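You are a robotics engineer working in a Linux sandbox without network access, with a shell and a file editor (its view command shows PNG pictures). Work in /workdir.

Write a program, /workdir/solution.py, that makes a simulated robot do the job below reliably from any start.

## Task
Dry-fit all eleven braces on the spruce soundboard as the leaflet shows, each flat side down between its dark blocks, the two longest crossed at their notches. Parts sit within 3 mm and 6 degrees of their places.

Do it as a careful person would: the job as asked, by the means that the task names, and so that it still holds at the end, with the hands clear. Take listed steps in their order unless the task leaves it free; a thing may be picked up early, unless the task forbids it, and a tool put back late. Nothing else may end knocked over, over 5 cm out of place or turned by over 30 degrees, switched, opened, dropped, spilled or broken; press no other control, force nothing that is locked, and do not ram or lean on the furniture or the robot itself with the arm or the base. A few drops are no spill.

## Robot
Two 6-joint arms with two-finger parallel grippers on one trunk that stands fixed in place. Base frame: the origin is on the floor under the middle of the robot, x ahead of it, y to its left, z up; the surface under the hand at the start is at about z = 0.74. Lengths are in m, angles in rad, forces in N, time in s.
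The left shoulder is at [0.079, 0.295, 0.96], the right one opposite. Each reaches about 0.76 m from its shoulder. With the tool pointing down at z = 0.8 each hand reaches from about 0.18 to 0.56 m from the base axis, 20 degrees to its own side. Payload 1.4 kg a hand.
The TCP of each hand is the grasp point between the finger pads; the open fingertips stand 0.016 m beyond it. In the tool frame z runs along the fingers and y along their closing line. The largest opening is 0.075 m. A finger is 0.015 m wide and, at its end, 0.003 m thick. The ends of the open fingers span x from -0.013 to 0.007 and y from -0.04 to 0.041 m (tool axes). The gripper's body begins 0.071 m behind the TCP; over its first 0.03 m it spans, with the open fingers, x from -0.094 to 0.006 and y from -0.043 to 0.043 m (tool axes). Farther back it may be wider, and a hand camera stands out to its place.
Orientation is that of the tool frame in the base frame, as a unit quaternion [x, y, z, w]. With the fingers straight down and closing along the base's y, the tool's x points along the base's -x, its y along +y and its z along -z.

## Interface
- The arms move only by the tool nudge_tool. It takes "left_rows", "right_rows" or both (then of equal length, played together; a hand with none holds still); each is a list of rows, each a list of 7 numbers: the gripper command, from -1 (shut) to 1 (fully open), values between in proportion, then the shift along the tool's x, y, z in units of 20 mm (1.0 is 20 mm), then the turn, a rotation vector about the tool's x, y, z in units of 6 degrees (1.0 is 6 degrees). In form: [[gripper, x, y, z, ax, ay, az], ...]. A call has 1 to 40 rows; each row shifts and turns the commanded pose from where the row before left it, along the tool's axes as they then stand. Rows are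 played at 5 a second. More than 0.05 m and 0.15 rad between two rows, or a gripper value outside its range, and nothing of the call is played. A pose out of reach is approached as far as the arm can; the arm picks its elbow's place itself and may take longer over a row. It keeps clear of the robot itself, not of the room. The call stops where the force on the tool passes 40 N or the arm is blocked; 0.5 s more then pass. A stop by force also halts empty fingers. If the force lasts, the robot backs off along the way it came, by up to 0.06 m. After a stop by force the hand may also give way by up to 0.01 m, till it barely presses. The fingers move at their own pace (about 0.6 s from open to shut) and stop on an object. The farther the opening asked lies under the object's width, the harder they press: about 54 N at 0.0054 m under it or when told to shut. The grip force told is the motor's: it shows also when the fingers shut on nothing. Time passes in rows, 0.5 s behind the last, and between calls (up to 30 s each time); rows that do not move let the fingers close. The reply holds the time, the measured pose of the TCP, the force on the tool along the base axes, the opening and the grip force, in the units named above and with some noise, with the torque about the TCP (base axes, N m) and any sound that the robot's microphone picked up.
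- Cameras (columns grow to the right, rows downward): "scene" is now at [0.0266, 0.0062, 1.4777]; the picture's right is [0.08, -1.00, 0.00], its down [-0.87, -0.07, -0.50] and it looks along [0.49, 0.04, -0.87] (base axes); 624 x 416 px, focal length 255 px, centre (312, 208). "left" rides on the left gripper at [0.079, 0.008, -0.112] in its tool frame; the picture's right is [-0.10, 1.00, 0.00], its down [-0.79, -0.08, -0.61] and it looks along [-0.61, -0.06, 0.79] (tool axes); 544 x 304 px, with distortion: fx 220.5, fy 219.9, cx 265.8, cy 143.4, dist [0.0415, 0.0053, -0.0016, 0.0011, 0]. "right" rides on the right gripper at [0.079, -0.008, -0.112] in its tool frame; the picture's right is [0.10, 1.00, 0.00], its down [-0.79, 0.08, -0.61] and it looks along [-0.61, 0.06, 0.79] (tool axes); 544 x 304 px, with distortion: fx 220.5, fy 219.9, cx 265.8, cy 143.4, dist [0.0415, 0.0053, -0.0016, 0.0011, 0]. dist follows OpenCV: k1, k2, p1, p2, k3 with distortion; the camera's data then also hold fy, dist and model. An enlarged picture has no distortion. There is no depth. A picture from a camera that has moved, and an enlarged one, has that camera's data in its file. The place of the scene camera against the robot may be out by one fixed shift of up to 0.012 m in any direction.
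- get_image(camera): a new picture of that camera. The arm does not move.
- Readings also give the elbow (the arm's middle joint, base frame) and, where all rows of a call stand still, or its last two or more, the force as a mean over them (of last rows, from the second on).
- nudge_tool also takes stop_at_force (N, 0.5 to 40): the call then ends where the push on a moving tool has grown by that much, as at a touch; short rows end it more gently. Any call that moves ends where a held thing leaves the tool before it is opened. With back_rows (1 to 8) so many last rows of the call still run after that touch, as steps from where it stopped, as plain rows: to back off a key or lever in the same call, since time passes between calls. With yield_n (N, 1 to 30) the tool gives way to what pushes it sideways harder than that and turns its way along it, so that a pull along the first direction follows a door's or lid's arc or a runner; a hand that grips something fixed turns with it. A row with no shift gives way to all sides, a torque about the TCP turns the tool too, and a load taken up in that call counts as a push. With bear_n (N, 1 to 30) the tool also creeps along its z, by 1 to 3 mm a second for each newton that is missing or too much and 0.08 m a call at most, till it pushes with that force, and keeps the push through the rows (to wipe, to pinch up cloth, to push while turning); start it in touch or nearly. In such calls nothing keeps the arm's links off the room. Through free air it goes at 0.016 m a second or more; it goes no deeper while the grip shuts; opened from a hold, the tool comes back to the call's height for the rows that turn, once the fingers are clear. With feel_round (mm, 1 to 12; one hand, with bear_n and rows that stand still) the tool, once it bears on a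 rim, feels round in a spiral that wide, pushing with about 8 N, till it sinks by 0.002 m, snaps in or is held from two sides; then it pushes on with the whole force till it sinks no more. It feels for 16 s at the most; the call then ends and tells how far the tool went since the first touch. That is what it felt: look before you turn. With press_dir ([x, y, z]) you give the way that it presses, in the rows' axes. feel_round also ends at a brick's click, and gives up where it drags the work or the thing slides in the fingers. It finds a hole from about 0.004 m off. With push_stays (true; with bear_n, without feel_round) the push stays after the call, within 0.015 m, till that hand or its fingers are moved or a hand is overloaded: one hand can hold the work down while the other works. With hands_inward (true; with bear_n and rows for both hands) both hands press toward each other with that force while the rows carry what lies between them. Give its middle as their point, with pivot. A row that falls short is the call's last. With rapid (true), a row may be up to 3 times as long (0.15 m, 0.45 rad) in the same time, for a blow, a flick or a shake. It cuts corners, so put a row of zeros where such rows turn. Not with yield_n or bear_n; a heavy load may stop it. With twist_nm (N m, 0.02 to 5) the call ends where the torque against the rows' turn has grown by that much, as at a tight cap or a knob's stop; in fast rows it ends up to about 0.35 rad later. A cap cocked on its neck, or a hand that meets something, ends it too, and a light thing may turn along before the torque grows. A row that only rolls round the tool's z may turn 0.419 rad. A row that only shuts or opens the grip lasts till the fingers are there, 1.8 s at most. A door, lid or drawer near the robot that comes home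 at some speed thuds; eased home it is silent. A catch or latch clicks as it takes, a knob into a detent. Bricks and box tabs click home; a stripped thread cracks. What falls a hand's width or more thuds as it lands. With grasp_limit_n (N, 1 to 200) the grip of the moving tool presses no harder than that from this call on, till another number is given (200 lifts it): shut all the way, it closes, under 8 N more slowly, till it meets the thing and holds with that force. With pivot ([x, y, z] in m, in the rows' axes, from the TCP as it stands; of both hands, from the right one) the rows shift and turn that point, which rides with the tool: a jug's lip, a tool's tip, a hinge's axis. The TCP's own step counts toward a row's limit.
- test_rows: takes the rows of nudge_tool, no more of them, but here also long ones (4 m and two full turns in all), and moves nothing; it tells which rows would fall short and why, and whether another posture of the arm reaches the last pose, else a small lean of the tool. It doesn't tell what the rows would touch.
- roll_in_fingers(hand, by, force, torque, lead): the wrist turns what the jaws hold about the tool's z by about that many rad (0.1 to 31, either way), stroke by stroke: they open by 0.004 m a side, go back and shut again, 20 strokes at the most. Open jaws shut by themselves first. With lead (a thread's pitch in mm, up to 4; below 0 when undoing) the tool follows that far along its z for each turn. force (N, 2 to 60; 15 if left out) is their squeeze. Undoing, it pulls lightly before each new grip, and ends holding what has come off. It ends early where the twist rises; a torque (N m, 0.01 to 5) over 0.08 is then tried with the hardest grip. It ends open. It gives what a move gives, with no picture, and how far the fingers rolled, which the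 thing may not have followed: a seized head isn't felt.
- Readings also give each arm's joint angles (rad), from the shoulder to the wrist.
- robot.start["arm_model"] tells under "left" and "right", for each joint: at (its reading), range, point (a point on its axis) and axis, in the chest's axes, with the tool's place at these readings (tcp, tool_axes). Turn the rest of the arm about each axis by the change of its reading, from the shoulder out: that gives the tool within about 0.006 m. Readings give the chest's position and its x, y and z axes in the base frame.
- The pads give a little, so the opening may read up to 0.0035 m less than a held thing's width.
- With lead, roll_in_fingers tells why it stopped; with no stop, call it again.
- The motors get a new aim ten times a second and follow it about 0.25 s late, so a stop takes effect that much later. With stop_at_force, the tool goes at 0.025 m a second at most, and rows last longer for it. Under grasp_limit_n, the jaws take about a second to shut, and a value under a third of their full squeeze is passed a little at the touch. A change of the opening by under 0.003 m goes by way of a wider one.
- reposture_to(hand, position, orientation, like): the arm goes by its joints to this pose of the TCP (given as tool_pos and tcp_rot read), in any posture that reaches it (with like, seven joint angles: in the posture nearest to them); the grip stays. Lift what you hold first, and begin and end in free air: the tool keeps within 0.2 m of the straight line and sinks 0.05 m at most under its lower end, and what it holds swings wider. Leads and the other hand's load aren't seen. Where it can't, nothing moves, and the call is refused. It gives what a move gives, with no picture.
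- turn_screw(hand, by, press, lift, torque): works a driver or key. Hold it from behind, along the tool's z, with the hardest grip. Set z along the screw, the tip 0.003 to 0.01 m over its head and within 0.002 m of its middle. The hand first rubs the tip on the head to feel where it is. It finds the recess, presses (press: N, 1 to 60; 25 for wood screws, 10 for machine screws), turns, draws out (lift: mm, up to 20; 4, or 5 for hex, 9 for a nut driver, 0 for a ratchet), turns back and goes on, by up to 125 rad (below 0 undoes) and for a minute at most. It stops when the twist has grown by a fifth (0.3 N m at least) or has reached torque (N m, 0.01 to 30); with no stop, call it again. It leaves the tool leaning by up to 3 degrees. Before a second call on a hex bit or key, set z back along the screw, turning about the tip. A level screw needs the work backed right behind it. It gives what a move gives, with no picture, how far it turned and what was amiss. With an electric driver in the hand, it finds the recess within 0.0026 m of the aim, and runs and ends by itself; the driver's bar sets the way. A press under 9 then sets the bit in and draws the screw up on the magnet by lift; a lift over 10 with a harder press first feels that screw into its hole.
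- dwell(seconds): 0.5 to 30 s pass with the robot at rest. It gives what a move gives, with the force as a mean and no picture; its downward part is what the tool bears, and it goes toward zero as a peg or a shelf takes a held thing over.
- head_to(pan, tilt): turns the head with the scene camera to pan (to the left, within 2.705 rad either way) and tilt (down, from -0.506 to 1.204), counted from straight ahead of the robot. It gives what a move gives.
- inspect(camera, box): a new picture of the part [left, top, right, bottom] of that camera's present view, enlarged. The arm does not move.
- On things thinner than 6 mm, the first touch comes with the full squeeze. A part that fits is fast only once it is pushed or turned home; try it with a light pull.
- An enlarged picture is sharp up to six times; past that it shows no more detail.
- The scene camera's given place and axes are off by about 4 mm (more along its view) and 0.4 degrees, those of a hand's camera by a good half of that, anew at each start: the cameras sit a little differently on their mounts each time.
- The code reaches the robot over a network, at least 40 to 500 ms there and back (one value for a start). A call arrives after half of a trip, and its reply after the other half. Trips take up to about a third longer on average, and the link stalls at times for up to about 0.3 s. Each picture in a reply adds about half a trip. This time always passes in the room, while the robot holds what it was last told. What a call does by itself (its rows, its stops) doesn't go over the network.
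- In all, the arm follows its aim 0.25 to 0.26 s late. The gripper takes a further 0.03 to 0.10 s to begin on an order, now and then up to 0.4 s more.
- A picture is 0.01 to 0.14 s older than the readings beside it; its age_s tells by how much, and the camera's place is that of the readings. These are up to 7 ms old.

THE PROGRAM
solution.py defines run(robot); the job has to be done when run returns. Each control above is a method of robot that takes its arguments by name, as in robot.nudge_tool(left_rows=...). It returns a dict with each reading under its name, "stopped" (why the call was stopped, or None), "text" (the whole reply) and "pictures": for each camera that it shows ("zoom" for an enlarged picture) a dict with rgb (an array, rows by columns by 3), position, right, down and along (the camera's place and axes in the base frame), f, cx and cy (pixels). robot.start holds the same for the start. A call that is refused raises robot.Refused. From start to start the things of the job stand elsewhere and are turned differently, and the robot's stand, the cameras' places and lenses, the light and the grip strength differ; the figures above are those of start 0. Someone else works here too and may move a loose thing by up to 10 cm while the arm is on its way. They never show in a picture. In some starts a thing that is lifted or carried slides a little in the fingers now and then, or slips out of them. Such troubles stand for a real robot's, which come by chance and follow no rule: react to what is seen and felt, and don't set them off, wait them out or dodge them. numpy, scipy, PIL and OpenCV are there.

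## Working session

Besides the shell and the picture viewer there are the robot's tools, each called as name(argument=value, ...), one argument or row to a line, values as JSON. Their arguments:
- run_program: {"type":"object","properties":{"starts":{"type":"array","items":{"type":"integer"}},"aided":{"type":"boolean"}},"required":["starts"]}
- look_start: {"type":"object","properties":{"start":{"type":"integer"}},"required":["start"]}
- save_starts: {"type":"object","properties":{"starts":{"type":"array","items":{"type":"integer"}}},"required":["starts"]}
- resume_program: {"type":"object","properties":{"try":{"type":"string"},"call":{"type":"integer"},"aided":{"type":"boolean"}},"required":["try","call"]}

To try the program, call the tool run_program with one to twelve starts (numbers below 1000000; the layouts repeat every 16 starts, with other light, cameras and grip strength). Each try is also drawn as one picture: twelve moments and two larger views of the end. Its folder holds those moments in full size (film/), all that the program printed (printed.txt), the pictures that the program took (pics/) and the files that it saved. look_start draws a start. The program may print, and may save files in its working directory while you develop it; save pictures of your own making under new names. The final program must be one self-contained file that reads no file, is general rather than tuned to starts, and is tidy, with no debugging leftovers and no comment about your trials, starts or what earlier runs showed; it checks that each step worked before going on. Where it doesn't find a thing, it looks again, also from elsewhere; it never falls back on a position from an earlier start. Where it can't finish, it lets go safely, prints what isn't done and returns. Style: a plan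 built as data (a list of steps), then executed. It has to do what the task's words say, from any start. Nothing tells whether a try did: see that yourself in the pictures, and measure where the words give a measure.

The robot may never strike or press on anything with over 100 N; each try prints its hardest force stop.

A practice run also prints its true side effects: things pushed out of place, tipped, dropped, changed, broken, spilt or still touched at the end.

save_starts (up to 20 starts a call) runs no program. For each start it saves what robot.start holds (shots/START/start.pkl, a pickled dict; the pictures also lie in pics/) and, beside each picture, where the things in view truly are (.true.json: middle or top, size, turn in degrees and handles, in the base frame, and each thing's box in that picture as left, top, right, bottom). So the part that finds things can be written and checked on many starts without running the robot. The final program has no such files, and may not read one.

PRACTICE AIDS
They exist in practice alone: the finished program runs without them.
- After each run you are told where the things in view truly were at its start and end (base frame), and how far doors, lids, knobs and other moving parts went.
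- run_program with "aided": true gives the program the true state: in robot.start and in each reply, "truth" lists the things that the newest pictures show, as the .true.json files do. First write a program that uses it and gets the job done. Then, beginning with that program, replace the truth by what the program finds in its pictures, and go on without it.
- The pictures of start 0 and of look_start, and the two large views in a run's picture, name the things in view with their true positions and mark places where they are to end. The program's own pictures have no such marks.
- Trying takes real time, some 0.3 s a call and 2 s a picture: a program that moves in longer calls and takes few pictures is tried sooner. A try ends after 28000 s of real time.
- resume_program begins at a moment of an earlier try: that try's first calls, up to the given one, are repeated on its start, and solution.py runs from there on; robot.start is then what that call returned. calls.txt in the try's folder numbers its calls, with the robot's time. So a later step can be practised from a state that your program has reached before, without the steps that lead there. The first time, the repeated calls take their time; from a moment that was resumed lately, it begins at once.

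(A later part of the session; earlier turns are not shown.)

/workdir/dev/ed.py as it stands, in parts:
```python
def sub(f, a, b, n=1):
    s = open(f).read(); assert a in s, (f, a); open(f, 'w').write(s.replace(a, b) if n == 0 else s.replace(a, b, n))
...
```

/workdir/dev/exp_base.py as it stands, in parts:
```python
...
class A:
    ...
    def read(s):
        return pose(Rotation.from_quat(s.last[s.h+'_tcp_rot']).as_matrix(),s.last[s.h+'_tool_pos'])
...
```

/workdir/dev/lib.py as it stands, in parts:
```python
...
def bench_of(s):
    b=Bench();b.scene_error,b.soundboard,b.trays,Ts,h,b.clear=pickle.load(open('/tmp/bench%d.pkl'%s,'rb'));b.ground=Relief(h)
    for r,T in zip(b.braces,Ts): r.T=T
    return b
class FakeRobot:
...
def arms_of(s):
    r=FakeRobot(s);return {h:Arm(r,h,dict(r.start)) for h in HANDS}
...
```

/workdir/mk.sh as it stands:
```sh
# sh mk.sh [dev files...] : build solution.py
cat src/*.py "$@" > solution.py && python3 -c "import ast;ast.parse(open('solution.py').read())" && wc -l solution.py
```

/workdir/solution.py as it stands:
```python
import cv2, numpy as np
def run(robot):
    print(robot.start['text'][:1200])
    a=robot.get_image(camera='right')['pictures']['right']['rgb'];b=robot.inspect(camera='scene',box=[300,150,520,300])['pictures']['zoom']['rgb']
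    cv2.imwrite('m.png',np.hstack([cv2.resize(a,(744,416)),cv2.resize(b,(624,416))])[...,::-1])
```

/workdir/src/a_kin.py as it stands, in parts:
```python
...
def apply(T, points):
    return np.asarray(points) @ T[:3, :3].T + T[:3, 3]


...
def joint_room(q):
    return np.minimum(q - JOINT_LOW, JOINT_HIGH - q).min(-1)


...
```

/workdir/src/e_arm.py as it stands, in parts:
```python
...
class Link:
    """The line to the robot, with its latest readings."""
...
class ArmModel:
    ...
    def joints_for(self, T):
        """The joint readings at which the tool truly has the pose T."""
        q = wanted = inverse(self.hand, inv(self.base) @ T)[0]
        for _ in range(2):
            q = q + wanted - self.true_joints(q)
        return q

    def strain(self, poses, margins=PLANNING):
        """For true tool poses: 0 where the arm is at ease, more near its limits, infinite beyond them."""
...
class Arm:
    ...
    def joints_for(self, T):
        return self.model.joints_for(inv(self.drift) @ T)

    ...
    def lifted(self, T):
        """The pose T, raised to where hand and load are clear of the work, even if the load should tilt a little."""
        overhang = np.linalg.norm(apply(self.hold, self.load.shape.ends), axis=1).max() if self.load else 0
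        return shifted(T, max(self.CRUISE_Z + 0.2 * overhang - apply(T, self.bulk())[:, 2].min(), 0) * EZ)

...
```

```bash
cd /workdir && cat src/g_work.py
```

```text
# ---------------------------------------------------------------- doing the work

def viewpoints(arm, bench, random, count):
    """Tool poses over the soundboard whose views together tell most about an arm's errors."""
    blocks, bulk, ground = apply(bench.soundboard, BLOCKS.middles), arm.bulk(), bench.relief().widened(0.02)
    poses = []
    for _ in range(4000):
        at = apply(bench.soundboard, random.uniform((-0.2, -0.25, 0), (0.15, 0.25, 0)))
        out = at - arm.model.shoulder[:3, 3]
        heading, pitch, roll = random.uniform((-1.8, -0.3, -0.3), (1.8, 0.7, 0.3))
        T = pose(tool_turn(math.atan2(out[1], out[0]) + heading, pitch, roll), at)
        T = shifted(T, (random.uniform(0.815, 0.86) - apply(T, bulk)[:, 2].min()) * EZ)
        X, points = apply(inv(T @ arm.model.mount), blocks), apply(T, bulk)
        seen = (np.abs(X[:, :2]) < X[:, 2:] * (1.1, 0.6)).all(1) & (X[:, 2] < 0.35)
        if seen.sum() >= 24 and arm.model.strain(T) < 0.2 and (points[:, 2] > ground.at(points) + 0.03).all():
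            poses.append(T)
            if len(poses) == 200:
                break
    lessons = [arm.model.camera(inverse(arm.hand, T)[0], np.zeros(6))[1] / ArmModel.SCATTER[:, None] for T in poses]
    covariance, chosen = arm.model.covariance, []
    for _ in range(min(count, len(poses))):
        best = np.argmax([np.linalg.slogdet(np.eye(6) + J @ covariance @ J.T)[1] for J in lessons])
        J = lessons.pop(best)
        chosen.append(poses.pop(best))
        covariance = np.linalg.inv(np.linalg.inv(covariance) + J.T @ J)
    return sorted(chosen, key=lambda T: inverse(arm.hand, T)[0][5])


def side_view(arm, bench, brace, here, random):
    """A tool pose, near the pose here, from which the hand's camera sees a brace's flank."""
    points, bulk = apply(brace.T, brace.shape.middles[::3]), arm.bulk()
    changes = random.normal(size=(1500, 6)) * (0.08, 0.08, 0, 0.25, 0.25, 0.7)
    poses = np.tile(here, (len(changes), 1, 1))
    poses[:, :3, :3] = Rotation.from_rotvec(changes[:, 3:]).as_matrix() @ here[:3, :3]
    poses[:, :3, 3] += changes[:, :3]
    poses[:, 2, 3] += arm.CRUISE_Z - apply_each(poses, bulk)[..., 2].min(1)
    cameras = poses @ arm.model.mount
    X = apply_each(np.linalg.inv(cameras), points)
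    right, down = np.abs(X[..., 0]) / X[..., 2], X[..., 1] / X[..., 2]
    seen = (X[..., 2] > 0) & (right < 1.1) & (down > -0.56) & (down < np.clip(right - 0.6, -0.22, 0.5))
    eye = apply(inv(brace.shape.footing(brace.T)[0]), cameras[:, :3, 3])
    flank = np.minimum(np.abs(unit(eye[:, 1:])[:, 0]), 0.75)
    worth = (seen * (seen[:, :1] + 1) * (seen[:, -1:] + 1) / np.maximum(X[..., 2], 0.15)).mean(1) * flank
    around = apply_each(poses, bulk)
    costs = arm.model.strain(poses) + np.linalg.norm(changes * (3, 3, 0, 0.5, 0.5, 0.3), axis=1) - 0.15 * worth
    costs[(around[..., 2] < bench.ground.widened(0.02).at(around) + 0.02).any(1)] = np.inf
    return poses[costs.argmin()] if costs.min() < np.inf else here


def lookout(arms, bench, place, random):
    """An arm, and a tool pose from which its camera looks down on a place; None if there is none."""
    angles = random.uniform((-math.pi, -0.5, -0.3), (math.pi, 0.5, 0.3), (400, 3))
    poses, found = np.array([pose(R) for R in itertools.starmap(tool_turn, angles)]), []
    for arm in arms:
        cameras, placed = poses @ arm.model.mount, poses.copy()
        placed[:, :3, 3] = place - apply_each(cameras, np.array([[0, -0.11, 0.27]]))[:, 0]
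        around = apply_each(placed, arm.bulk())
        clear = (around[..., 2] > np.maximum(bench.ground.widened(0.02).at(around) + 0.02, arm.CRUISE_Z)).all(1)
        found += [(arm, T) for T in placed[clear & (arm.model.strain(placed) < 0.5)]]
    return found[random.integers(len(found))] if found else None


class Inspector:
    """Finds out from pictures where the hands are, and how a brace lies or is held."""
    SLIDES = np.array([0, 6, -6, 13, -13, 21, -21, 31, -31]) * DEG

    def __init__(self, eyes, arms, bench):
        self.eyes, self.arms, self.bench = eyes, arms, bench

    def align(self, view, reaches):
        """Lays a view on the blocks that it shows. False if they are not where they were."""
        loads = view.paint([solid for arm in self.arms.values() for solid in arm.load_solids()], 5)
        blocks = self.bench.blocks_in(view, hidden=view.hidden | loads)
        fit([blocks], reaches)
        if blocks.share() < 0.5:
            view.camera.undo_fit()
        return blocks.share() >= 0.5 or len(blocks.miss) < 40

    def view_from(self, arm):
        """A view from a hand. The blocks in it, if any, tell where the hand is."""
        view = self.eyes.hand(arm)
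        view.aligned = self.align(view, [6, 3, 2, 2])
        return view

    def view_from_head(self, shape, T):
        """A close view from the scene camera, trusted the less the farther it is from the blocks."""
        view = self.eyes.scene(apply(T, shape.corners), 1500.0)
        astray = MM + 0.003 * np.linalg.norm(T[:3, 3] - self.bench.soundboard[:3, 3])
        view.camera = Body(view.T, on_table(astray, 0.001))
        view.aligned = self.align(view, [5, 3, 2])
        return view

    def view_across(self, watcher, shape, T):
        """A close view from the side, by the camera of the hand that waits."""
        blocks = apply(self.bench.soundboard, BLOCKS.middles)
        nearest = blocks[np.argsort(np.linalg.norm(blocks - T[:3, 3], axis=1))[:24]]
        view = self.eyes.hand(watcher, np.vstack([apply(T, shape.corners), nearest]))
        view.aligned = self.align(view, [12, 8, 5, 3, 2])
        if view.aligned:
            watcher.trust(view.camera)
        return view

    def locate(self, arm, brace, views):
        """Finds how exactly a brace lies, from a view from the head and from views from the hand, the last one new."""
        shape, relief = brace.shape, self.bench.relief(brace)
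        footing, lies = shape.footing(brace.T)
        ray, trials = views[0].T[:3, 3] - footing[:3, 3], []
        seats = [seat for slot in LEAFLET_ORDER if slot.shape is shape for seat in slot.seats(self.bench.soundboard)]
        for rise, quarter in itertools.product((0, 8 * MM), (lies + np.arange(4)) % 4):
            body = resting_body(shape, shifted(footing, ray * rise / ray[2]) @ shape.rolled(quarter), 5 * MM, 3 * MM)
            sightings = [Sighting(view.taken_by(view.camera.as_fitted()), shape, body, relief) for view in views]
            fit(sightings, [8, 5, 3, 2, 2])
            credit = 0.02 * (quarter == 0) + 0.06 * any(sits(shape, body.T, seat) for seat in seats)
            trials.append((likeness(sightings) + credit, sightings))
        sightings = max(trials, key=lambda trial: trial[0])[1]
        fit(sightings, [2])
        if likeness(sightings[1:]) < 0.45 or sightings[-1].belied():
            brace.T, brace.last_place = None, footing[:3, 3]
            raise Setback(f"the {shape.name} does not lie where it was")
        arm.trust(sightings[-1].view.camera)
        brace.T = sightings[0].body.T

    def look_in_hand(self, arm):
        """Finds how the brace sits in the fingers, and where the hand is. False if the pictures do not tell."""
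        shape, T = arm.load.shape, arm.T @ arm.hold
        views = [self.view_from(arm), self.view_from_head(shape, T), self.view_across(self.arms[OTHER[arm.hand]], shape, T)]
        if arm.has_lost_load():
            raise Setback(f"the {shape.name} slipped out of the fingers")
        if sum(not view.aligned for view in views) > 1:
            raise Setback("the soundboard is not where it was")
        pads = pose((arm.hold @ inv(shape.rolled(gripped_quarter(arm.hold))))[:3, :3], PAD_POINT)

        def trial(slide, spread, reaches):
            copies = [view.taken_by(view.camera.as_fitted()) for view in views if view.aligned or view is views[0]]
            grip = Body(inv(arm.model.mount) @ pads @ pose(rot(slide * EY)), spread, copies[0].camera)
            body = Body(inv(pads) @ arm.hold, parent=grip)
            sightings = [Sighting(view, shape, body, self.bench.relief()) for view in copies]
            fit(sightings, reaches)
            return sightings

        best = trial(0, [3 * MM, 1.5 * MM, 1.5 * MM, 0.02, 0.02, 0.006], [7, 4, 3, 2, 2])
        if likeness(best[1:] or best) < 0.65:
            slid = [trial(slide, [8 * MM, 1.5 * MM, 4 * MM, 0.02, 0.08, 0.006], [14, 9, 6, 4, 3, 2]) for slide in self.SLIDES]
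            best = max([best] + slid, key=lambda sightings: likeness(sightings) + 0.04 * (sightings is best))
        fit(best, [2])
        if any(sighting.belied() for sighting in best):
            return False
        arm.trust(best[0].view.camera)
        arm.hold = inv(arm.T) @ best[0].body.T
        return True


class Workshop:
    """The robot at the bench. The actions that steps name are its methods."""
    TRIES = 12
    # The ways down into a seat, as offsets in mm across the brace and up. The short cross brace first
    # straddles the long one beside its notch, which guides it lengthwise, and then slides along it till it drops in.
    STRAIGHT_DOWN = np.array([(0, 8.5), (0, 1), (0, -3)]) * MM
    OVER_THE_NOTCH = np.array([(3.5, 20), (3.5, 12), (3.5, 4), (0.5, 4), (-2, 4), (0, 4), (0, 0), (0, -3)]) * MM

    def __init__(self, robot):
        link = Link(robot)
        self.arms = {hand: Arm(link, hand) for hand in HANDS}
        self.bench = Bench()
        self.eyes = Eyes(link, self.arms, self.bench)
        self.inspector = Inspector(self.eyes, self.arms, self.bench)
        self.random = np.random.default_rng(0)
        self.spruce = {hand: [] for hand in HANDS}  # Its colour in each hand's camera.
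        self.setbacks = 0

    # ------------------------------------------------------------ executing a plan

    def perform(self, steps):
        for step in steps:
            getattr(self, step.action)(*step.details)

    def accomplish(self, step):
        """Performs a step till it has worked. False if it never does."""
        setback = None
        for self.setbacks in range(self.TRIES):
            try:
                if setback:
                    self.recover(setback)
                self.perform([step])
                return True
            except Setback as error:
                setback = error
                print(f"setback: {setback}")
        return False

    def recover(self, setback):
        """Gets the hands clear and empty, and the knowledge of the table up to date."""
        for arm in self.arms.values():
            if arm.has_lost_load():
                arm.load.held, arm.load.last_place, arm.load = False, (arm.T @ arm.hold)[:3, 3], None
            arm.rise()
            arm.anchor()
        if not isinstance(setback, Rethink):
            self.survey()
        for arm in self.arms.values():
            if arm.load is not None:
                self.perform(self.steps_to_unload(arm))
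                self.survey()

    def travel(self, arm, goal):
        """Takes one arm to a pose, after the other has made way."""
        self.arms[OTHER[arm.hand]].park(self.bench.ground)
        arm.travel(goal, self.bench.ground)

    # ------------------------------------------------------------ looking

    def get_ready(self):
        self.eyes.turn_head(0.0, 1.0)
        for arm in self.arms.values():
            arm.anchor()
        self.survey()

    def survey(self):
        """Takes the arms aside and finds the soundboard and the braces anew."""
        self.stand_clear()
        if self.eyes.wide is None or not self.bench.update(self.eyes.scene()):
            self.eyes.turn_head(*self.random.uniform((-0.15, 0.9), (0.15, 1.1)))
            raise Setback("the soundboard is not to be seen")

    def stand_clear(self):
        for arm in sorted(self.arms.values(), key=lambda arm: arm.load is not None):
            arm.park(self.bench.ground)

    def calibrate(self, arm):
        """Learns an arm's errors from its camera's views of the blocks."""
        soundboard = self.bench.soundboard
        arm.model.forget()
        for T in viewpoints(arm, self.bench, self.random, 12):
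            self.travel(arm, shifted(T, 0.02 * (len(arm.model.samples) < 3) * EZ))
            view = self.eyes.hand(arm)
            view.camera = Body(view.T, [0.03] * 3 + [0.15] * 3)
            blocks = self.bench.blocks_in(view)
            hunt([blocks], view.camera, 1.3 * arm.model.doubt(*arm.state()) + MM)
            fit([blocks], [5, 3, 2, 2])
            if blocks.share() > 0.7:
                arm.model.learn(*arm.state(), view.T, view.camera.covariance)
                self.spruce[arm.hand] += self.bench.spruce_colours(view)
        self.survey()
        if np.linalg.norm(offset(soundboard, self.bench.soundboard) * [1, 1, 1, 0, 0, 0.2]) > MM:
            raise Rethink("the soundboard was moved while it served as the measure")
        if len(arm.model.samples) < 8:
            raise Rethink(f"the {arm.hand} camera did not find the soundboard often enough")

    def search(self, brace):
        """Looks for a missing brace with the hands' cameras: round where it last was, then all over the table."""
        places = [(x, y, TRAY_Z) for y in np.linspace(-0.56, 0.56, 6) for x in (0.3, 0.5, 0.7)]
        if brace.last_place is not None:
            near = brace.last_place[:2] + self.random.normal(size=(6, 2)) * np.linspace(0, 0.08, 6)[:, None]
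            places = [(x, y, TRAY_Z) for x, y in near] + places
        for arm in self.arms.values():
            arm.opening = arm.WIDEST
        for arm, T in filter(None, (lookout(self.arms.values(), self.bench, place, self.random) for place in places)):
            self.travel(arm, T)
            self.bench.find_braces(self.inspector.view_from(arm), self.spruce[arm.hand])
            if brace.T is not None:
                return
        raise Setback(f"the {brace.shape.name} is nowhere to be seen")

    def approach(self, arm, brace, T):
        """Goes to above the tool pose T, looking at a brace on the way. Returns T as it follows that brace."""
        views, seemed = [self.inspector.view_from_head(brace.shape, brace.T)], brace.T
        arm.opening = arm.WIDEST
        for station in (side_view(arm, self.bench, brace, arm.lifted(T), self.random), arm.lifted(T)):
            self.travel(arm, station)
            views.append(self.inspector.view_from(arm))
        was_loose = brace in self.bench.loose()
        self.inspector.locate(arm, brace, views)
        if was_loose and brace not in self.bench.loose() or np.linalg.norm(offset(seemed, brace.T)[3:]) > 25 * DEG:
            raise Rethink(f"the {brace.shape.name} lies otherwise than it seemed")
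        return brace.T @ inv(seemed) @ T

    # ------------------------------------------------------------ handling

    def pick_up(self, brace, pick):
        arm = pick.arm
        goal, room = self.approach(arm, brace, brace.T @ pick.grip), Room(self.bench.relief(brace))
        if not room.admits(arm, goal, pick.width + 3 * MM):
            raise Rethink(f"the chosen grip on the {brace.shape.name} does not fit")
        arm.opening = room.opening(goal, pick.width)
        hover = shifted(goal, (brace.shape.height + 4 * MM) * EZ)
        arm.settle(shifted(hover, 6 * MM * EZ))
        arm.home_in(hover, 1.5 * MM)
        arm.creep(shifted(goal, MM * EZ), 2 * MM)
        arm.home_in(goal, MM)
        self.close_on(brace, pick, goal)
        arm.rise()

    def close_on(self, brace, pick, goal):
        arm = pick.arm
        hold = squared(brace.shape, inv(arm.T) @ goal @ pick.hold)
        arm.set_opening(0)
        if not arm.grips(pick.width):
            arm.set_opening(max(pick.width, arm.sense("finger_gap")) + 8 * MM)
            raise Setback(f"the fingers did not get hold of the {brace.shape.name}")
        arm.load, arm.hold, brace.T, brace.held = brace, hold, None, True

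    def let_go(self, arm, T):
        """Opens the fingers a little round a brace that rests at T, and draws them up and away."""
        brace, width = arm.load, arm.load.shape.across(gripped_quarter(arm.hold))[0]
        arm.relax()
        arm.set_opening(Room(self.bench.relief()).opening(shifted(arm.T, 2 * MM * EZ), width))
        arm.load, brace.T, brace.held = None, T, False
        arm.rise()

    def put_down(self, arm, T):
        self.travel(arm, arm.lifted(T @ inv(arm.hold)))
        planned = carrying(arm.load.shape, T, arm.hold)
        self.inspector.look_in_hand(arm)
        goal = carrying(arm.load.shape, T, arm.hold)
        if not Room(self.bench.relief()).admits(arm, goal, arm.sense("finger_gap")):
            goal = planned
        arm.settle(shifted(goal, 0.025 * EZ))
        arm.creep(shifted(goal, 6 * MM * EZ), 2 * MM)
        arm.home_in(shifted(goal, 5 * MM * EZ), 1.5 * MM)
        arm.creep(shifted(goal, -2 * MM * EZ))
        self.let_go(arm, T)

    def insert(self, arm, seat):
        """Lowers the held brace between its blocks, lets go once it is down, and checks that it sits."""
        brace = arm.load
        self.travel(arm, arm.lifted(carrying(brace.shape, seat, arm.hold)))
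        for scatter in (0, 0.5 * MM, MM):
            if self.lower(arm, seat, self.random.normal(size=3) * (scatter, scatter, 0)):
                break
            arm.rise()
        else:
            raise Setback(f"the {brace.shape.name} does not go down between its blocks")
        self.let_go(arm, seat)
        arm.set_opening(arm.WIDEST)
        above = self.inspector.view_from(arm)
        self.travel(arm, side_view(arm, self.bench, brace, arm.aim, self.random))
        self.inspector.locate(arm, brace, [self.inspector.view_from_head(brace.shape, seat), above, self.inspector.view_from(arm)])
        if not sits(brace.shape, brace.T, seat):
            raise Setback(f"the {brace.shape.name} does not sit between its blocks")
        brace.T = seat

    def lower(self, arm, seat, aside):
        """One try to bring the held brace down into its seat, aiming a little aside. True if it is down."""
        shape, room = arm.load.shape, Room(self.bench.relief())
        hover, *way = self.OVER_THE_NOTCH if shape is SHORT_CROSS else self.STRAIGHT_DOWN

        def tool_at(across, height):
            return carrying(shape, seat @ pose(None, aside + (0, across, height)), arm.hold)

        def look():
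            if not (self.inspector.look_in_hand(arm) and room.admits(arm, tool_at(0, 0), shape.width)):
                raise Rethink(f"the {shape.name} needs a new grip")

        look()
        arm.settle(tool_at(hover[0], 28 * MM))
        arm.creep(tool_at(hover[0], 21 * MM), 2 * MM)
        arm.home_in(tool_at(hover[0], 20 * MM), 1.2 * MM)
        if hover[1] < 20 * MM:
            arm.creep(tool_at(hover[0], hover[1] + MM), 1.5 * MM)
        look()
        arm.home_in(tool_at(*hover))
        for across, height in way:
            reached = (arm.T - tool_at(0, 0))[2, 3]
            arm.creep(tool_at(across, max(height, reached - 8 * MM)), 0.7 * MM)
        self.inspector.look_in_hand(arm)
        return apply(inv(seat) @ arm.T @ arm.hold, shape.ends)[:, 2].max() < 3 * MM

    def hand_over(self, giver, T, pick):
        brace, taker = giver.load, pick.arm
        self.travel(giver, T @ inv(giver.hold))
        planned = giver.hold
        if not self.inspector.look_in_hand(giver) or np.linalg.norm(offset(planned, giver.hold) * [1, 1, 1, 0.05, 0.05, 0.05]) > 5 * MM:
            raise Rethink(f"the {brace.shape.name} needs a new grip")
        goal = giver.T @ giver.hold @ pick.grip
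        taker.opening = pick.width + 0.024
        taker.travel(goal @ STAND_OFF, self.bench.ground, giver)
        taker.drift = np.eye(4)
        try:
            taker.settle(between(goal, goal @ STAND_OFF, 0.6))
            taker.creep(goal, 2.5 * MM)
            taker.home_in(goal, MM)
            self.close_on(brace, pick, goal)
            giver.set_opening(giver.sense("finger_gap") + 0.02)
            giver.load = None
        finally:
            leaving = giver if giver.load is None else taker
            leaving.load, leaving.opening = None, max(leaving.opening, 0.025)
            leaving.glide(leaving.aim @ STAND_OFF, 8 * MM)
        giver.travel(giver.parking, self.bench.ground, taker)

    def nudge(self, brace, arm, start, end):
        """Slides a brace along the table with the shut fingers, which go from start to end."""
        shift = (end - start)[:3, 3]
        start = pose(start[:3, :3], self.approach(arm, brace, start)[:3, 3])
        arm.opening = 0.0
        arm.settle(shifted(start, 0.025 * EZ))
        arm.creep(shifted(start, 10 * MM * EZ), 2 * MM)
        arm.home_in(shifted(start, 9 * MM * EZ), 1.2 * MM)
        arm.creep(start)
        arm.creep(shifted(start, shift), 2 * MM)
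        arm.rise()

    # ------------------------------------------------------------ the job

    def fit_brace(self, slot):
        """Seats a brace in this slot, after any brace before it that has come out again."""
        for _ in range(8):
            due = [s for s in LEAFLET_ORDER[:LEAFLET_ORDER.index(slot) + 1] if not self.bench.seated_in(s)]
            if not due:
                return
            steps = self.steps_toward(due[0])
            self.perform(steps)
            if steps[-1].action != "search":
                self.survey()
        raise Setback(f"the {slot.shape.name} gets no nearer to its place")

    def planner(self, brace, slot):
        return Planner(self.arms, self.bench, brace, slot, self.random, 0.4 * self.setbacks)

    def steps_toward(self, slot):
        options = []
        for brace in self.bench.loose():
            if brace.shape is slot.shape:
                obstacle = self.bench.first_to_clear(brace, slot)
                option = (self.planner(obstacle, None) if obstacle else self.planner(brace, slot)).from_table()
                options.append(option and Option(option.cost + Planner.DETOUR_COST * bool(obstacle), option.steps))
        if any(options):
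            return cheapest(options).steps
        for brace in self.bench.missing():
            if brace.shape is slot.shape:
                return [Step("search", (brace,))]
        raise Setback(f"the hands cannot get at the {slot.shape.name}")

    def steps_to_unload(self, arm):
        """Steps that put the held brace on a free spot. If it has turned far in the fingers, the table turns it back."""
        shape = arm.load.shape
        slot = next((s for s in LEAFLET_ORDER if s.shape is shape and not self.bench.seated_in(s)), None)
        planner, usual = self.planner(arm.load, slot), grips(shape, gripped_quarter(arm.hold))[0]
        nearest = min(usual, key=lambda G: np.linalg.norm(offset(G, inv(arm.hold)) * [20, 20, 20, 1, 1, 1]))
        for arm.hold in (arm.hold, inv(nearest)):
            option = planner.onto_spot(arm, arm.hold)
            if option:
                return option.steps
        raise Setback(f"there is no free spot for the {shape.name}")

    def let_go_here(self):
        """The last resort for a brace that is still held: lowers it where it is, and opens the fingers."""
        for arm in self.arms.values():
            if arm.load is not None:
                arm.travel(arm.lifted(pose(tool_turn(0), (0.35, 0.25 * SIDE[arm.hand], TABLE_Z))), self.bench.ground)
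                points = apply(arm.T, arm.bulk())
                arm.creep(shifted(arm.T, (self.bench.relief().at(points) - points[:, 2]).max() * EZ), 2 * MM)
                self.let_go(arm, arm.T @ arm.hold)

    def undone(self):
        return [slot.shape.name for slot in LEAFLET_ORDER if not self.bench.seated_in(slot)]


def run(robot):
    workshop = Workshop(robot)
    plan = [Step("get_ready", ())]
    plan += [Step("calibrate", (arm,)) for arm in workshop.arms.values()]
    plan += [Step("fit_brace", (slot,)) for slot in LEAFLET_ORDER]
    if not all(workshop.accomplish(step) for step in plan):
        for step in (Step("let_go_here", ()), Step("stand_clear", ())):
            workshop.accomplish(step)
    undone = workshop.undone()
    print("Not fitted: " + ", ".join(undone) if undone else "All eleven braces sit between their blocks.")
```

```bash
cd /workdir && cat dev/hooks.py dev/lib.py dev/t9.py dev/t3.py dev/mkb.py dev/par.sh dev/ed.py dev/lg.sh dev/v.py dev/tr.py
```

```text
# ======== dev hooks
import pickle, time, traceback
np.set_printoptions(precision=1, suppress=True, linewidth=200, sign=' ')
DEV = dict(n=0, fit=None, ws=None, truth=[], calls=0, t=0, al=[])
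_fit = fit
def fit(S, r):
    DEV['fit'] = S
    return _fit(S, r)
_call = Link.call
def _call2(s, k, **kw):
    DEV['calls'] += 1
    r = _call(s, k, **kw)
    if r.get('truth'): DEV['truth'] = r['truth'] + [t for t in DEV['truth'] if DEV['calls'] - DEV.get('tc', 0) < 2 and not any(u['name'] == t['name'] and np.allclose(u['centre'], t['centre'], atol=.005) for u in r['truth'])]; DEV['tc'] = DEV['calls']
    DEV['t'] = r.get('time', DEV['t'])
    if k in ('nudge_tool', 'reposture_to'):
        odd = [l for l in r['text'].splitlines() if not l.startswith(('time', 'left_', 'right_', 'chest', 'head')) and 'joints allow' not in l and (r['stopped'] or 'stops so far' not in l)]
        key = ''.join(c for c in ' '.join(odd) if not c.isdigit())
        if DEV.setdefault(key, 0) < 3 and odd or r['stopped']: log('TEXT', k, ' | '.join(odd)[:300])
        DEV[key] += 1
    return r
Link.call = _call2
def log(*a):
    with open('log.txt', 'a') as f: print('%4d %4.0f' % (DEV['calls'], DEV['t']), *a, file=f)
def ends(shape, T, seat): return (apply(inv(seat) @ T, shape.ends) - shape.ends).ravel()[[0, 1, 4, 2, 5]] * 1e3
def nearest_seat(shape, T):
    return min((s for sl in LEAFLET_ORDER if sl.shape is shape for s in sl.seats(DEV['ws'].bench.soundboard)), key=lambda s: np.linalg.norm(offset(s, T)))
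def keep(tag, S=None, extra=()):
    S = S or DEV['fit']; views = list(dict.fromkeys(s.view for s in S)); out = []
    for v in views + list(extra):
        out.append(dict(jpg=cv2.imencode('.jpg', v.rgb.astype('u1')[..., ::-1], [1, 94, cv2.IMWRITE_JPEG_SAMPLING_FACTOR, cv2.IMWRITE_JPEG_SAMPLING_FACTOR_444])[1], f=v.f, centre=v.centre, T=v.T, hidden=cv2.imencode('.png', v.hidden)[1], prior=v.camera.prior, info=v.camera.information,
                        S=[(getattr(s.shape, 'name', 'blocks'), s.body.T, s.points.astype('f4'), s.miss.astype('f4')) for s in S if s.view is v]))
    b = DEV['ws'].bench
    with open('looks.pkl', 'ab') as f: pickle.dump(dict(call=DEV['calls'], tag=tag, views=out, board=b.soundboard, braces=[r.T for r in b.braces], truth=DEV['truth'], arms={h: (a.T, a.hold, a.model.mount, a.sense('finger_gap')) for h, a in DEV['ws'].arms.items()},
        models={h: (a.model.numbers, a.model.covariance, a.model.told_mount) for h, a in DEV['ws'].arms.items()} if tag == 'survey' else None, scene_error=b.scene_error, spruce={h: [np.median(c, 0)] for h, c in DEV['ws'].spruce.items() if c}), f)
    return ' '.join('%d/%d' % (s.hits().sum(), len(s.miss)) for s in S)
def hook(cls, name, before=None, after=None):
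    f = getattr(cls, name)
    def g(*a, **k):
        c = before(*a) if before else None
        try: DEV['ret'] = None; DEV['ret'] = r = f(*a, **k); return r
        except Setback as e:
            if not hasattr(e, 'told'): e.told = 1; log('SETBACK', e)
            raise
        finally:
            if after:
                try: after(c, *a)
                except Exception as e: log('hook failed', name, repr(e))
    setattr(cls, name, g)
def dpick(p):
    G = inv(p.hold); return '%s%+.0f/%.0f q%d roll%.0f c%.1f' % (p.arm.hand[0].upper(), apply(G, PAD_POINT)[0] * 1e3, math.asin(-G[0, 2] * np.sign(G[0, 0])) / DEG, gripped_quarter(p.hold), np.linalg.norm(offset(G, p.grip)[3:]) / DEG, p.cost)
def where(arm):
    if arm.load is None or DEV.get('seat') is None: return ''
    return 'ends %s' % ends(arm.load.shape, arm.T @ arm.hold, DEV['seat'])
hook(Workshop, '__init__', lambda w, r: DEV.update(ws=w))
hook(Workshop, 'pick_up', lambda w, b, p: (DEV.update(seat=None), log('== PICK', b.shape.name, dpick(p), b.T[:3, 3] * 1e3)))
hook(Workshop, 'hand_over', lambda w, g, T, p: (DEV.update(seat=T), log('== HANDOVER', dpick(p), T[:3, 3] * 1e3)))
hook(Workshop, 'insert', lambda w, a, T: (DEV.update(seat=T), log('== INSERT')))
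hook(Workshop, 'lower', None, lambda c, *a: DEV['ret'] is not None and not DEV['ret'] and log('NOTDOWN'))
hook(Workshop, 'put_down', lambda w, a, T: (DEV.update(seat=T), log('== PUT', T[:3, 3] * 1e3)))
hook(Workshop, 'nudge', lambda w, b, a, s, e: log('== NUDGE', b.shape.name, apply(inv(b.T), apply(s, FINGERTIP)) * 1e3, (e - s)[:3, 3] * 1e3, 'tilt %.0f' % (math.acos(-s[2, 2]) / DEG)))
hook(Workshop, 'search', lambda w, b: log('== SEARCH', b.shape.name))
hook(Workshop, 'calibrate', None, lambda c, w, a: log('calib', a.hand, len(a.model.samples), np.std([offset(a.model.camera(q, l)[0], s) for q, l, s, _ in a.model.samples], 0) * 1e3))
hook(Workshop, 'close_on', lambda w, b, p, g: offset(g, p.arm.T), lambda c, w, b, p, g: log('  close: off', c[:3] * 1e3, 'gap %.1f of %.1f' % (p.arm.sense('finger_gap') * 1e3, p.width * 1e3), 'F', p.arm.sense('grasp_force')))
hook(Inspector, 'align', None, lambda c, i, v, r: DEV['al'].append('%.0f%%%d' % (100 * DEV['fit'][0].share(), len(DEV['fit'][0].miss))))
def al():
    s = ','.join(DEV['al']); DEV['al'] = []; return s
def tru(shape, T):
    c = [t for t in DEV['truth'] if t['name'] == shape.name]
    if not c: return ''
    t = min(c, key=lambda t: np.linalg.norm(t['centre'] - T[:3, 3])); z = apply(T, shape.corners)[:, 2] * 1e3
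    return 'TRUE d%s t%d(%.0f)' % (np.round((apply(T, shape.middle) - t['centre']) * 1e3).astype(int), t['tilt'], math.acos(min(T[2, 2], 1)) / DEG)
def _ex(c, i, a, b, views):
    S = [s for s in DEV['fit'] if s.shape is b.shape]; T = S[0].body.T; e = ends(b.shape, T, nearest_seat(b.shape, T))
    log('  examine', al(), keep('examine'), '%.2f' % likeness(S[1:]), 'SEAT %s' % e if np.abs(e).max() < 30 else 'moved %s' % ends(b.shape, T, c), 'roll %.0f' % (offset(c, T)[3] / DEG), 'drift', (a.T - inv(a.drift) @ a.T)[:3, 3] * 1e3, tru(b.shape, T))
hook(Inspector, 'locate', lambda i, a, b, v: b.T, _ex)
hook(Inspector, 'view_across', None, lambda *a: DEV.update(across=DEV['ret']))
def _lh(c, i, a):
    S = [s for s in DEV['fit'] if s.shape is a.load.shape]
    log('  inhand' if DEV['ret'] else 'UNSURE', al(), keep('inhand', extra=[] if DEV['across'].aligned else [DEV['across']]), S and '%.2f' % likeness(S[1:] or S), 'slid', ends(a.load.shape, a.hold, c), where(a), tru(a.load.shape, a.T @ a.hold))
    if np.abs(ends(a.load.shape, a.hold, c)).max() > 3.5: log('SLID', offset(c, a.hold) * [1e3, 1e3, 1e3, 57, 57, 57])
hook(Inspector, 'look_in_hand', lambda w, a: a.hold, _lh)
def _cr(c, a, goal, *r):
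    with open('leads.pkl', 'ab') as f: pickle.dump((a.hand, *a.state(), a.sense('ft_force'), a.sense('ft_torque')), f)
    if a.load is not None and DEV.get('seat') is not None: log('  creep h%.1f' % ((goal @ a.hold - DEV['seat'])[2, 3] * 1e3), where(a), 'F', a.sense('ft_force'))
hook(Arm, 'creep', None, _cr)
hook(Arm, 'home_in', lambda a, g, *r: (DEV['calls'], a.T), lambda c, a, g, *r: log('  home', DEV['calls'] - c[0], (c[1] - g)[:3, 3] * 1e3, (a.T - g)[:3, 3] * 1e3))
hook(Bench, 'find_braces', lambda b, v, s: DEV.update(over=v), lambda c, b, v, s: v.f < 1000 and log('  sought', keep('search', [Sighting(v, BLOCKS, Body(b.soundboard))]), [r.shape.name for r in b.missing()]))
def _sv(c, w):
    b = w.bench; keep('survey', [Sighting(DEV['over'], BLOCKS, Body(b.soundboard))])
    log('survey', ''.join('X' if b.seated_in(s) else '.' for s in LEAFLET_ORDER), 'board', offset(c, b.soundboard)[[0, 1, 5]] * 1e3 if c is not None else b.soundboard[:2, 3] * 1e3, *(['MISSING', [r.shape.name for r in b.missing()]] if b.missing() else []))
    if c is not None and np.abs(offset(c, b.soundboard)[:2]).max() > .001: log('BOARD MOVED')
hook(Workshop, 'survey', lambda w: w.bench.soundboard, _sv)
_run = run
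def run(robot):
    t0 = time.time()
    try: _run(robot)
    except Exception: log(traceback.format_exc()); print(traceback.format_exc()[-600:])
    print('end', DEV['t'], 'real %.0f cpu %.0f' % (time.time() - t0, time.process_time()))
import pickle,sys,glob,time
sys.path.insert(0,'dev');from plot import *
for _f in sorted(glob.glob('src/*.py')): exec(compile(open(_f).read(),_f,'exec'))
np.set_printoptions(precision=2,suppress=True,linewidth=170,sign=' ')
def camT(p): return pose(orthonormal(np.array([p['right'],p['down'],p['along']]).T),p['position'])
def sv(s): return pickle.load(open('runs/%s_start%d/sv.pkl'%('008' if s<8 else '009',s),'rb'))
def draw(SS,k=1):
    im=cv2.resize(SS[0].view.rgb.astype('u1'),None,fx=k,fy=k,interpolation=cv2.INTER_CUBIC)
    for S in SS:
      px=S.view.project(apply(S.body.T,S.points))[0]
      for p,m in zip(px,S.miss): cv2.circle(im,tuple(np.round((p+.5)*k-.5).astype(int).tolist()),1,(0,255,0) if abs(m)<1 else (255,0,0),-1)
    return im[...,::-1]
import json,os
for _f in('dev/a.png','dev/b.png'):
    if os.path.exists(_f): os.remove(_f)
def truth(s):
    th={}
    for t in sv(s)['truth']+[t for c in['scene','left','right'] for t in json.load(open(f'shots/{s}/pics/000_{c}.true.json'))['things']]:
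        if not any(u['name']==t['name'] and np.linalg.norm(np.subtract(u['centre'],t['centre']))<.01 for u in th.values()): th[len(th)]=t
    return list(th.values())
def crop(S,k=3,m=25,size=None):
    S=S if isinstance(S,list) else [S];v=S[0].view
    px=v.project(apply(S[0].body.T,S[0].shape.edges[:,0]))[0];lo=np.clip(px.min(0)-m,0,np.array(v.rgb.shape[1::-1])-30).astype(int);hi=np.maximum(px.max(0)+m,lo+30).astype(int)
    im=v.rgb[lo[1]:hi[1],lo[0]:hi[0]].astype('u1')
    if size: k=min(size[0]/im.shape[1],size[1]/im.shape[0],4)
    im=cv2.resize(im,None,fx=k,fy=k,interpolation=cv2.INTER_CUBIC)
    for s in S:
      for p,e in zip(v.project(apply(s.body.T,s.points))[0],s.miss): cv2.circle(im,tuple(np.round((p-lo+.5)*k-.5).astype(int).tolist()),1,(0,255,0) if abs(e)<1 else (255,0,0),-1)
    return im[...,::-1].copy()
def bench_of(s):
    b=Bench();b.scene_error,b.soundboard,b.trays,Ts,h,b.clear=pickle.load(open('/tmp/bench%d.pkl'%s,'rb'));b.ground=Relief(h)
    for r,T in zip(b.braces,Ts): r.T=T
    return b
class FakeRobot:
    def __init__(s,k): s.start=pickle.load(open('shots/%d/start.pkl'%k,'rb'))
def arms_of(s):
    r=FakeRobot(s);return {h:Arm(r,h,dict(r.start)) for h in HANDS}
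def looks(run):
    out=[]
    with open(glob.glob('runs/%s/looks.pkl'%run.replace('_','_start'))[0],'rb') as f:
        try:
            while 1: out.append(pickle.load(f))
        except (EOFError,pickle.UnpicklingError): return out
SH={s.shape.name:s.shape for s in LEAFLET_ORDER};SH['blocks']=BLOCKS
def view_of(d):
    v=View(dict(rgb=cv2.imdecode(d['jpg'],1)[...,::-1],f=d['f'],cx=d['centre'][0]+.5,cy=d['centre'][1]+.5),Body(d['T']));v.hidden=cv2.imdecode(d['hidden'],0);SS=[]
    for n,T,p,m in d['S']:
        s=Sighting(v,SH[n],Body(T));s.points,s.miss=p,m;SS.append(s)
    return v,SS
def show(d,k=1):
    v,SS=view_of(d);im=draw(SS,k).copy();c,_=cv2.findContours(cv2.resize(v.hidden,im.shape[1::-1],interpolation=0),cv2.RETR_LIST,cv2.CHAIN_APPROX_NONE);cv2.drawContours(im,c,-1,(255,255,0),1);return im
exec(open('dev/lib.py').read())
def d(p): 
    G=inv(p.hold);return '%s%+.0f/%.0f%s'%(p.arm.hand[0].upper(),apply(G,PAD_POINT)[0]*1e3,math.asin(-G[0,2]*np.sign(G[0,0]))/DEG+1e-6,'' if np.allclose(G,p.grip) else ' roll%.0f'%(np.linalg.norm(offset(G,p.grip)[3:])/DEG))
for s in map(int,sys.argv[1:]):
    b=bench_of(s);arms=arms_of(s);out=[];t0=time.time();rng=np.random.default_rng(0)
    for k,(slot,br) in enumerate(zip(LEAFLET_ORDER,b.braces)):
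        o='%d:'%k
        for n in range(4):
            opt=Planner(arms,b,br,slot,rng).from_table()
            if not opt: o+='NONE';break
            for st in opt.steps:
                if st.action=='pick_up': o+=d(st.details[1])
                if st.action=='hand_over': o+='=HO(%.2f,%.2f)='%tuple(st.details[1][:2,3])+d(st.details[2])
                if st.action=='put_down': br.T=st.details[1];o+='>'
                if st.action=='nudge':
                    ft,q=br.shape.footing(br.T);sh=(st.details[3]-st.details[2])[:3,3];t,c=min(nudges(br.shape,q),key=lambda n:np.linalg.norm(apply(ft@n[1],n[0])-apply(st.details[3],FINGERTIP)));br.T=ft@c@br.shape.rolled(q);o+='NUDGE%s tilt%.0f>'%(t*1e3,math.acos(-st.details[2][2,2])/DEG)
            if opt.cost>3: o+='(%.1f)'%opt.cost
            if st.action=='insert': break
        br.T=slot.seats(b.soundboard)[0];out.append(o)
    print(s,'%.0fs'%(time.time()-t0),' '.join(out))
exec(open('dev/lib.py').read())
def sc(r):
    S=Sighting(v,r.shape,resting_body(r.shape,r.T),b.relief(r));fit([S],[2]);return likeness([S])
for s in map(int,sys.argv[1:]):
    T=truth(s);m=sv(s)['mosaic'];v=View(m,Body(np.eye(4),[.004,.004,.008,.007,.007,.007],Body(camT(m))));t0=time.time()
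    b=Bench();b.update(v);B=b.soundboard
    C=pose(None,[round((B[0,3]-.005)/.05)*.05+.005,round(B[1,3]/.05)*.05,.76])@inv(B)
    print(s,'%.1fs'%(time.time()-t0),[round(1e3*min(np.linalg.norm((C@t)[:2,3]-u['centre'][:2]) for u in T if 'brace board' in u['name']),1).item() for t in b.trays],np.array([sc(r) for r in b.braces if r.T is not None]))
    for r in b.braces:
        if r.T is None: print('   MISSING',r.shape.name);continue
        p=apply(C@r.T,r.shape.middle);t=min((t for t in T if t['name']==r.shape.name),key=lambda t:np.linalg.norm(p-t['centre']));e=(p-t['centre'])*1e3;tilt=math.acos(min(1,r.T[2,2]))/DEG
        if np.abs(e).max()>2 or abs(tilt-t['tilt'])>3: print('   ',r.shape.name,e,'tilt %.0f/%d score %.2f'%(tilt,t['tilt'],sc(r)),t['size'])
        if r.shape.notched and abs(yaw_of(r.T))<1.5: print('    reversed',r.shape.name)
exec(open('dev/lib.py').read())
for s in map(int,sys.argv[1:]):
    m=sv(s)['mosaic'];v=View(m,Body(np.eye(4),[.004,.004,.008,.007,.007,.007],Body(camT(m))))
    b=Bench();b.update(v)
    pickle.dump((b.scene_error,b.soundboard,b.trays,[r.T for r in b.braces],b.ground.heights,b.clear),open('/tmp/bench%d.pkl'%s,'wb'))
export OMP_NUM_THREADS=1 OPENBLAS_NUM_THREADS=1; python3 $1 0 1 2 3 4 5 6 7 > /tmp/o1 2>&1 & python3 $1 8 9 10 11 12 13 14 15 > /tmp/o2 2>&1; wait; cat /tmp/o1 /tmp/o2
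def sub(f, a, b, n=1):
    s = open(f).read(); assert a in s, (f, a); open(f, 'w').write(s.replace(a, b) if n == 0 else s.replace(a, b, n))
def span(f, a, b, new):
    s = open(f).read(); i = s.index(a); j = s.index(b, i) if b else len(s); open(f, 'w').write(s[:i] + new + s[j:])
A,B,C,D,E,F,G=['src/%s.py'%n for n in 'a_kin b_fit c_shapes d_survey e_arm f_plan g_work'.split()]
# sh dev/lg.sh run_start from to
f=runs/$(echo $1 | sed s/_/_start/)/log.txt; awk -v a=${2:-0} -v b=${3:-99999} '($1>=a && $1<=b) || $1!~/^[0-9]+$/' $f | tr -s ' ' | sed 's/\[ /[/g; s/ \]/]/g' | cut -c1-${4:-240}
exec(open('dev/lib.py').read())
L=looks(sys.argv[1]);k=float(sys.argv[2]);ims=[]
for c in map(int,sys.argv[3:]):
    l=min(L,key=lambda l:abs(l['call']-c));ims+=[show(d,k) for d in l['views']]
grid(ims,1 if ims[0].shape[1]>1000 else 2)
exec(open('dev/lib.py').read())
for l in looks(sys.argv[1]):
    if int(sys.argv[2])<=l['call']<=int(sys.argv[3]): print(l['call'],l['tag'],[(t['name'][:9],t['centre'],t['yaw'],t['tilt']) for t in l['truth'] if any(k in t['name'] for k in sys.argv[4:])])
```

```bash
cd /workdir && python3 - <<'E'
exec(open('dev/ed.py').read())
sub('dev/lib.py',"r=FakeRobot(s);return {h:Arm(r,h,dict(r.start)) for h in HANDS}","r=Link(FakeRobot(s));return {h:Arm(r,h) for h in HANDS}")
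E
ls /tmp/bench*.pkl | wc -l; time sh dev/par.sh dev/t3.py; time sh dev/par.sh dev/mkb.py; time sh dev/par.sh dev/t9.py
```

```text
16
0 7.6s [0.7, 0.2] [ 0.88  0.95  0.95  0.91  0.94  0.83  0.85  0.83  0.81  0.9   0.84]
    reversed short cross brace
    medium tone bar [ 1.   -0.02 -0.51] tilt 4/8 score 0.83 [0.144, 0.007, 0.014]
1 4.3s [0.9, 0.7] [ 0.89  0.94  0.89  0.9   0.96  0.93  0.77  0.89  0.86  0.91  0.89]
    short tone bar [ 3.95  7.99 -8.39] tilt 90/10 score 0.77 [0.106, 0.007, 0.013]
2 4.1s [1.1, 0.2] [ 0.88  0.94  0.89  0.87  0.95  0.86  0.89  0.91  0.91  0.88  0.89]
3 3.8s [1.0, 0.2] [ 0.9   0.94  0.89  0.93  0.95  0.91  0.83  0.86  0.84  0.91  0.91]
4 5.5s [0.7, 0.3] [ 0.89  0.94  0.93  0.94  0.93  0.88  0.93  0.91  0.85  0.92  0.9 ]
5 8.1s [0.8, 0.4] [ 0.88  0.92  0.74  0.9   0.8   0.81  0.91  0.83  0.88  0.92  0.86]
    flat neck graft [ 4.37 -2.84 -5.62] tilt 1/16 score 0.74 [0.124, 0.015, 0.009]
6 4.6s [0.2, 0.7] [ 0.88  0.92  0.86  0.92  0.94  0.83  0.88  0.91  0.83  0.88  0.86]
    thick shoulder bar [ 0.37  2.12  0.55] tilt 1/0 score 0.92 [0.196, 0.012, 0.017]
7 5.7s [0.6, 0.4] [ 0.89  0.92  0.89  0.9   0.93  0.77  0.89  0.89  0.85  0.87  0.86]
8 5.7s [0.9, 0.7] [ 0.89  0.94  0.89  0.92  0.94  0.92  0.78  0.92  0.91  0.92  0.87]
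9 3.7s [1.0, 0.1] [ 0.86  0.95  0.83  0.91  0.93  0.93  0.94  0.91  0.91  0.88  0.88]
10 6.4s [1.3, 0.3] [ 0.88  0.94  0.92  0.85  0.94  0.77  0.79  0.88  0.87  0.91  0.88]
    short tone bar [ 5.23  4.5  -5.56] tilt 0/6 score 0.79 [0.106, 0.007, 0.013]
11 5.4s [1.0, 0.4] [ 0.88  0.9   0.95  0.91  0.89  0.91  0.94  0.91  0.89  0.89  0.86]
    reversed short cross brace
12 5.2s [0.3, 0.7] [ 0.87  0.93  0.95  0.93  0.92  0.88  0.92  0.89  0.88  0.89  0.9 ]
13 4.9s [0.6, 0.8] [ 0.87  0.93  0.79  0.91  0.83  0.91  0.87  0.91  0.89  0.92  0.89]
    short tone bar [ 7.99  7.9  -9.5 ] tilt 1/0 score 0.87 [0.106, 0.007, 0.013]
14 4.9s [0.4, 0.8] [ 0.91  0.92  0.91  0.91  0.93  0.84  0.93  0.82  0.83  0.89  0.87]
15 4.4s [0.2, 1.0] [ 0.89  0.93  0.92  0.92  0.92  0.92  0.85  0.91  0.88  0.92  0.9 ]
    medium tone bar [ 3.78 -1.46 -4.01] tilt 90/6 score 0.92 [0.144, 0.007, 0.014]
0 3s 0:L+0/0 1:R+0/0 2:R-3/14>L+3/0 3:L+0/0 4:R+0/0 5:R-12/27 6:L-0/44 7:L+0/0 8:L+0/0 9:R+0/14 10:L+0/0
1 7s 0:L+0/0 1:R-60/44(3.1) 2:R-3/0>L+3/0 3:L+0/0 4:R+0/0 5:R+0/0 6:L-13/14=HO(0.46,0.04)=R+28/27(5.0) 7:L-0/-14 8:L+0/0 9:R+0/27 10:L+0/0
2 2s 0:L+9/0 1:R+0/0 2:R-7/37 3:L-78/14(3.9) 4:R+0/0 5:R-12/27 6:L+0/14>R+0/0 7:L+0/0>R-0/14 8:L+0/14 9:R+0/27 10:L+0/14
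3 16s 0:L+0/44=HO(0.57,0.08)=R-63/48(5.5) 1:R-42/14=HO(0.50,-0.06)=L+127/48(10.3) 2:R-3/14>L+3/14 3:L-0/44 4:R+0/27 5:R-12/27 6:L+0/0>R+0/27 7:L+0/14>R+6/44 8:L+0/14 9:R-4/48 10:L+7/14
4 4s 0:L+0/0 1:R+0/0 2:R-3/0>L+3/0 3:L+0/0 4:R+0/0 5:R-12/27 6:L+0/0>R+0/0 7:L+0/0>R+0/27 8:L+0/0 9:L+4/-14>R+0/27 10:R+0/0
5 8s 0:L+0/0 1:R+0/27>L-9/14 2:R+3/14>L+3/0 3:L+0/0 4:R-10/48 5:R-16/14 6:NUDGE[  0.   0.  13.] tilt56>(13.4)L+0/14 roll32>(7.4)R-0/14 7:L-0/44 8:L+3/14 9:R+7/44 10:L-7/27
6 5s 0:L+0/0 1:L+42/48 2:R-3/14>L+3/0 3:L+0/14 4:R+0/14 5:R+0/14 6:L+0/37 roll8 7:L+0/0 8:L+0/0 9:R+0/0>R+0/37 10:L+0/0
7 13s 0:L+0/0 1:R+9/-14=HO(0.52,-0.00)=L+102/48(7.2) 2:R+3/0>L-3/0 3:L+0/14 4:R+0/14 5:R+0/14 6:L-19/48 roll16(3.4) 7:L+0/0>R-0/37 8:L+0/0=HO(0.46,0.06)=R-9/14(5.1) 9:R+0/0>R+0/37 10:L+0/0
8 13s 0:L+0/0 1:R-0/37 2:R-3/0>L+3/0 3:L-6/0 4:R+24/0 roll24=HO(0.50,-0.01)=L-10/48(7.4) 5:R-12/27 6:L+0/27>R-0/14 7:L+0/0>R+3/27 8:L-3/14 9:R-4/27 10:L+4/27
9 2s 0:L+0/0 1:R+0/0 2:R-3/27 3:L+0/0 4:R+0/14 5:R+0/14 6:L+0/0>R+0/0 7:L+0/0>R-0/14 8:L+0/0 9:R+0/14 10:L+0/14
10 7s 0:L+0/0 1:R-0/37>(5.1)L-17/14 2:R-3/14>L+3/0 3:L+0/0 4:R+0/0 5:R-16/0 6:L+0/48 roll8 7:L+0/-27 8:L+0/0 9:R+0/14>R-4/27 10:L+0/0
11 11s 0:L+54/44=HO(0.51,-0.10)=R-45/27(5.5) 1:R+0/0 2:R-3/37 3:L+0/14 4:R-5/27 roll24(3.7) 5:R-8/37 6:L+0/0>R+3/0 7:L+0/0>R+0/27 8:L+0/27 9:R+0/27 10:L+0/27
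12 24s 0:L+54/37=HO(0.49,-0.07)=R-45/37(5.5) 1:R+9/14 2:R+20/0>L+3/0 3:L-61/14=HO(0.42,-0.01)=R+6/37(6.7) 4:R-10/14 5:R+20/0=HO(0.42,0.08)=L-20/0>(6.2)R-16/0 6:L+0/0>R+3/0 7:L+0/0>R+0/27 8:L+0/14 9:L+0/0>R+0/27 10:R+0/0
13 4s 0:L+0/0 1:R-0/14 2:R-3/0>L+3/0 3:L+0/0 4:R+0/14 5:R+0/0 6:L+13/27>R+0/0 7:L+0/0>R+0/27 8:L+0/0 9:L+0/14>R+0/27 10:R+0/0
14 3s 0:L+0/0 1:L-0/48 2:R-3/14>L+3/0 3:L+0/0 4:R+0/14 5:R+0/14 6:L+0/37 7:L-0/-14 8:L+0/0 9:R-4/14>R+0/37 10:L+0/0
15 13s 0:L+0/0 1:R+0/0 2:R-3/0>L+3/0 3:L+0/0 4:R+5/14 5:R-20/0=HO(0.42,-0.01)=L+16/37(4.4) 6:L+0/0>R+0/0 7:L+6/-14 8:L+0/0 9:R+4/14 10:L+0/0
real	0m46.128s
user	1m21.416s
sys	0m2.027s

real	0m39.592s
user	1m16.004s
sys	0m1.607s

real	1m17.837s
user	2m13.387s
sys	0m1.011s
```

```bash
cd /workdir && cat > dev/t11.py <<'E'
exec(open('dev/lib.py').read())
arms=arms_of(0)
for h,a in arms.items():
    q=a.joints_for(a.parking);print(h,q,joint_room(q),a.model.strain(a.parking),a.model.strain(a.lifted(a.parking)))
    for s in (0,3,7,11):
        b=bench_of(s);X=apply(inv(a.parking@a.model.mount),apply(b.soundboard,BLOCKS.middles));px=220*X[:,:2]/X[:,2:]+(266,143)
        print(s,px.min(0),px.max(0),X[:,2].min(),X[:,2].max())
    print((a.parking@a.model.mount)[:3,3])
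E
python3 dev/t11.py; sh mk.sh dev/hooks.py
```

```text
left [ 1.21  0.34  1.54  1.45 -0.24 -1.71] 0.08141897571631862 0.5159937494135791 0.5159937494135791
0 [ 106.74  152.04] [ 229.32  199.31] 0.5431645009092532 0.8233779661809071
3 [ 151.97  178.57] [ 261.89  212.98] 0.6344019303265809 0.9138960005112208
7 [ 136.19  168.38] [ 251.28  207.72] 0.5944774966298016 0.8749479840761889
11 [ 117.28  178.66] [ 219.17  211.64] 0.6745421254443221 0.9544539663207016
[ 0.09  0.67  1.03]
right [-1.21  0.34  1.54  1.45  0.24  1.71] 0.08141897571631862 0.5159937494135791 0.5159937494135791
0 [ 325.07  153.95] [ 429.78  200.29] 0.5776063294570861 0.8695994860972681
3 [ 295.71  179.54] [ 390.12  213.57] 0.6759533355466201 0.9682818732985579
7 [ 307.73  170.65] [ 405.8   208.65] 0.639558531504669 0.9314282608559764
11 [ 271.36  161.75] [ 381.73  205.91] 0.5700252591515697 0.8621602266893349
[ 0.09 -0.67  1.04]
2312 solution.py
```

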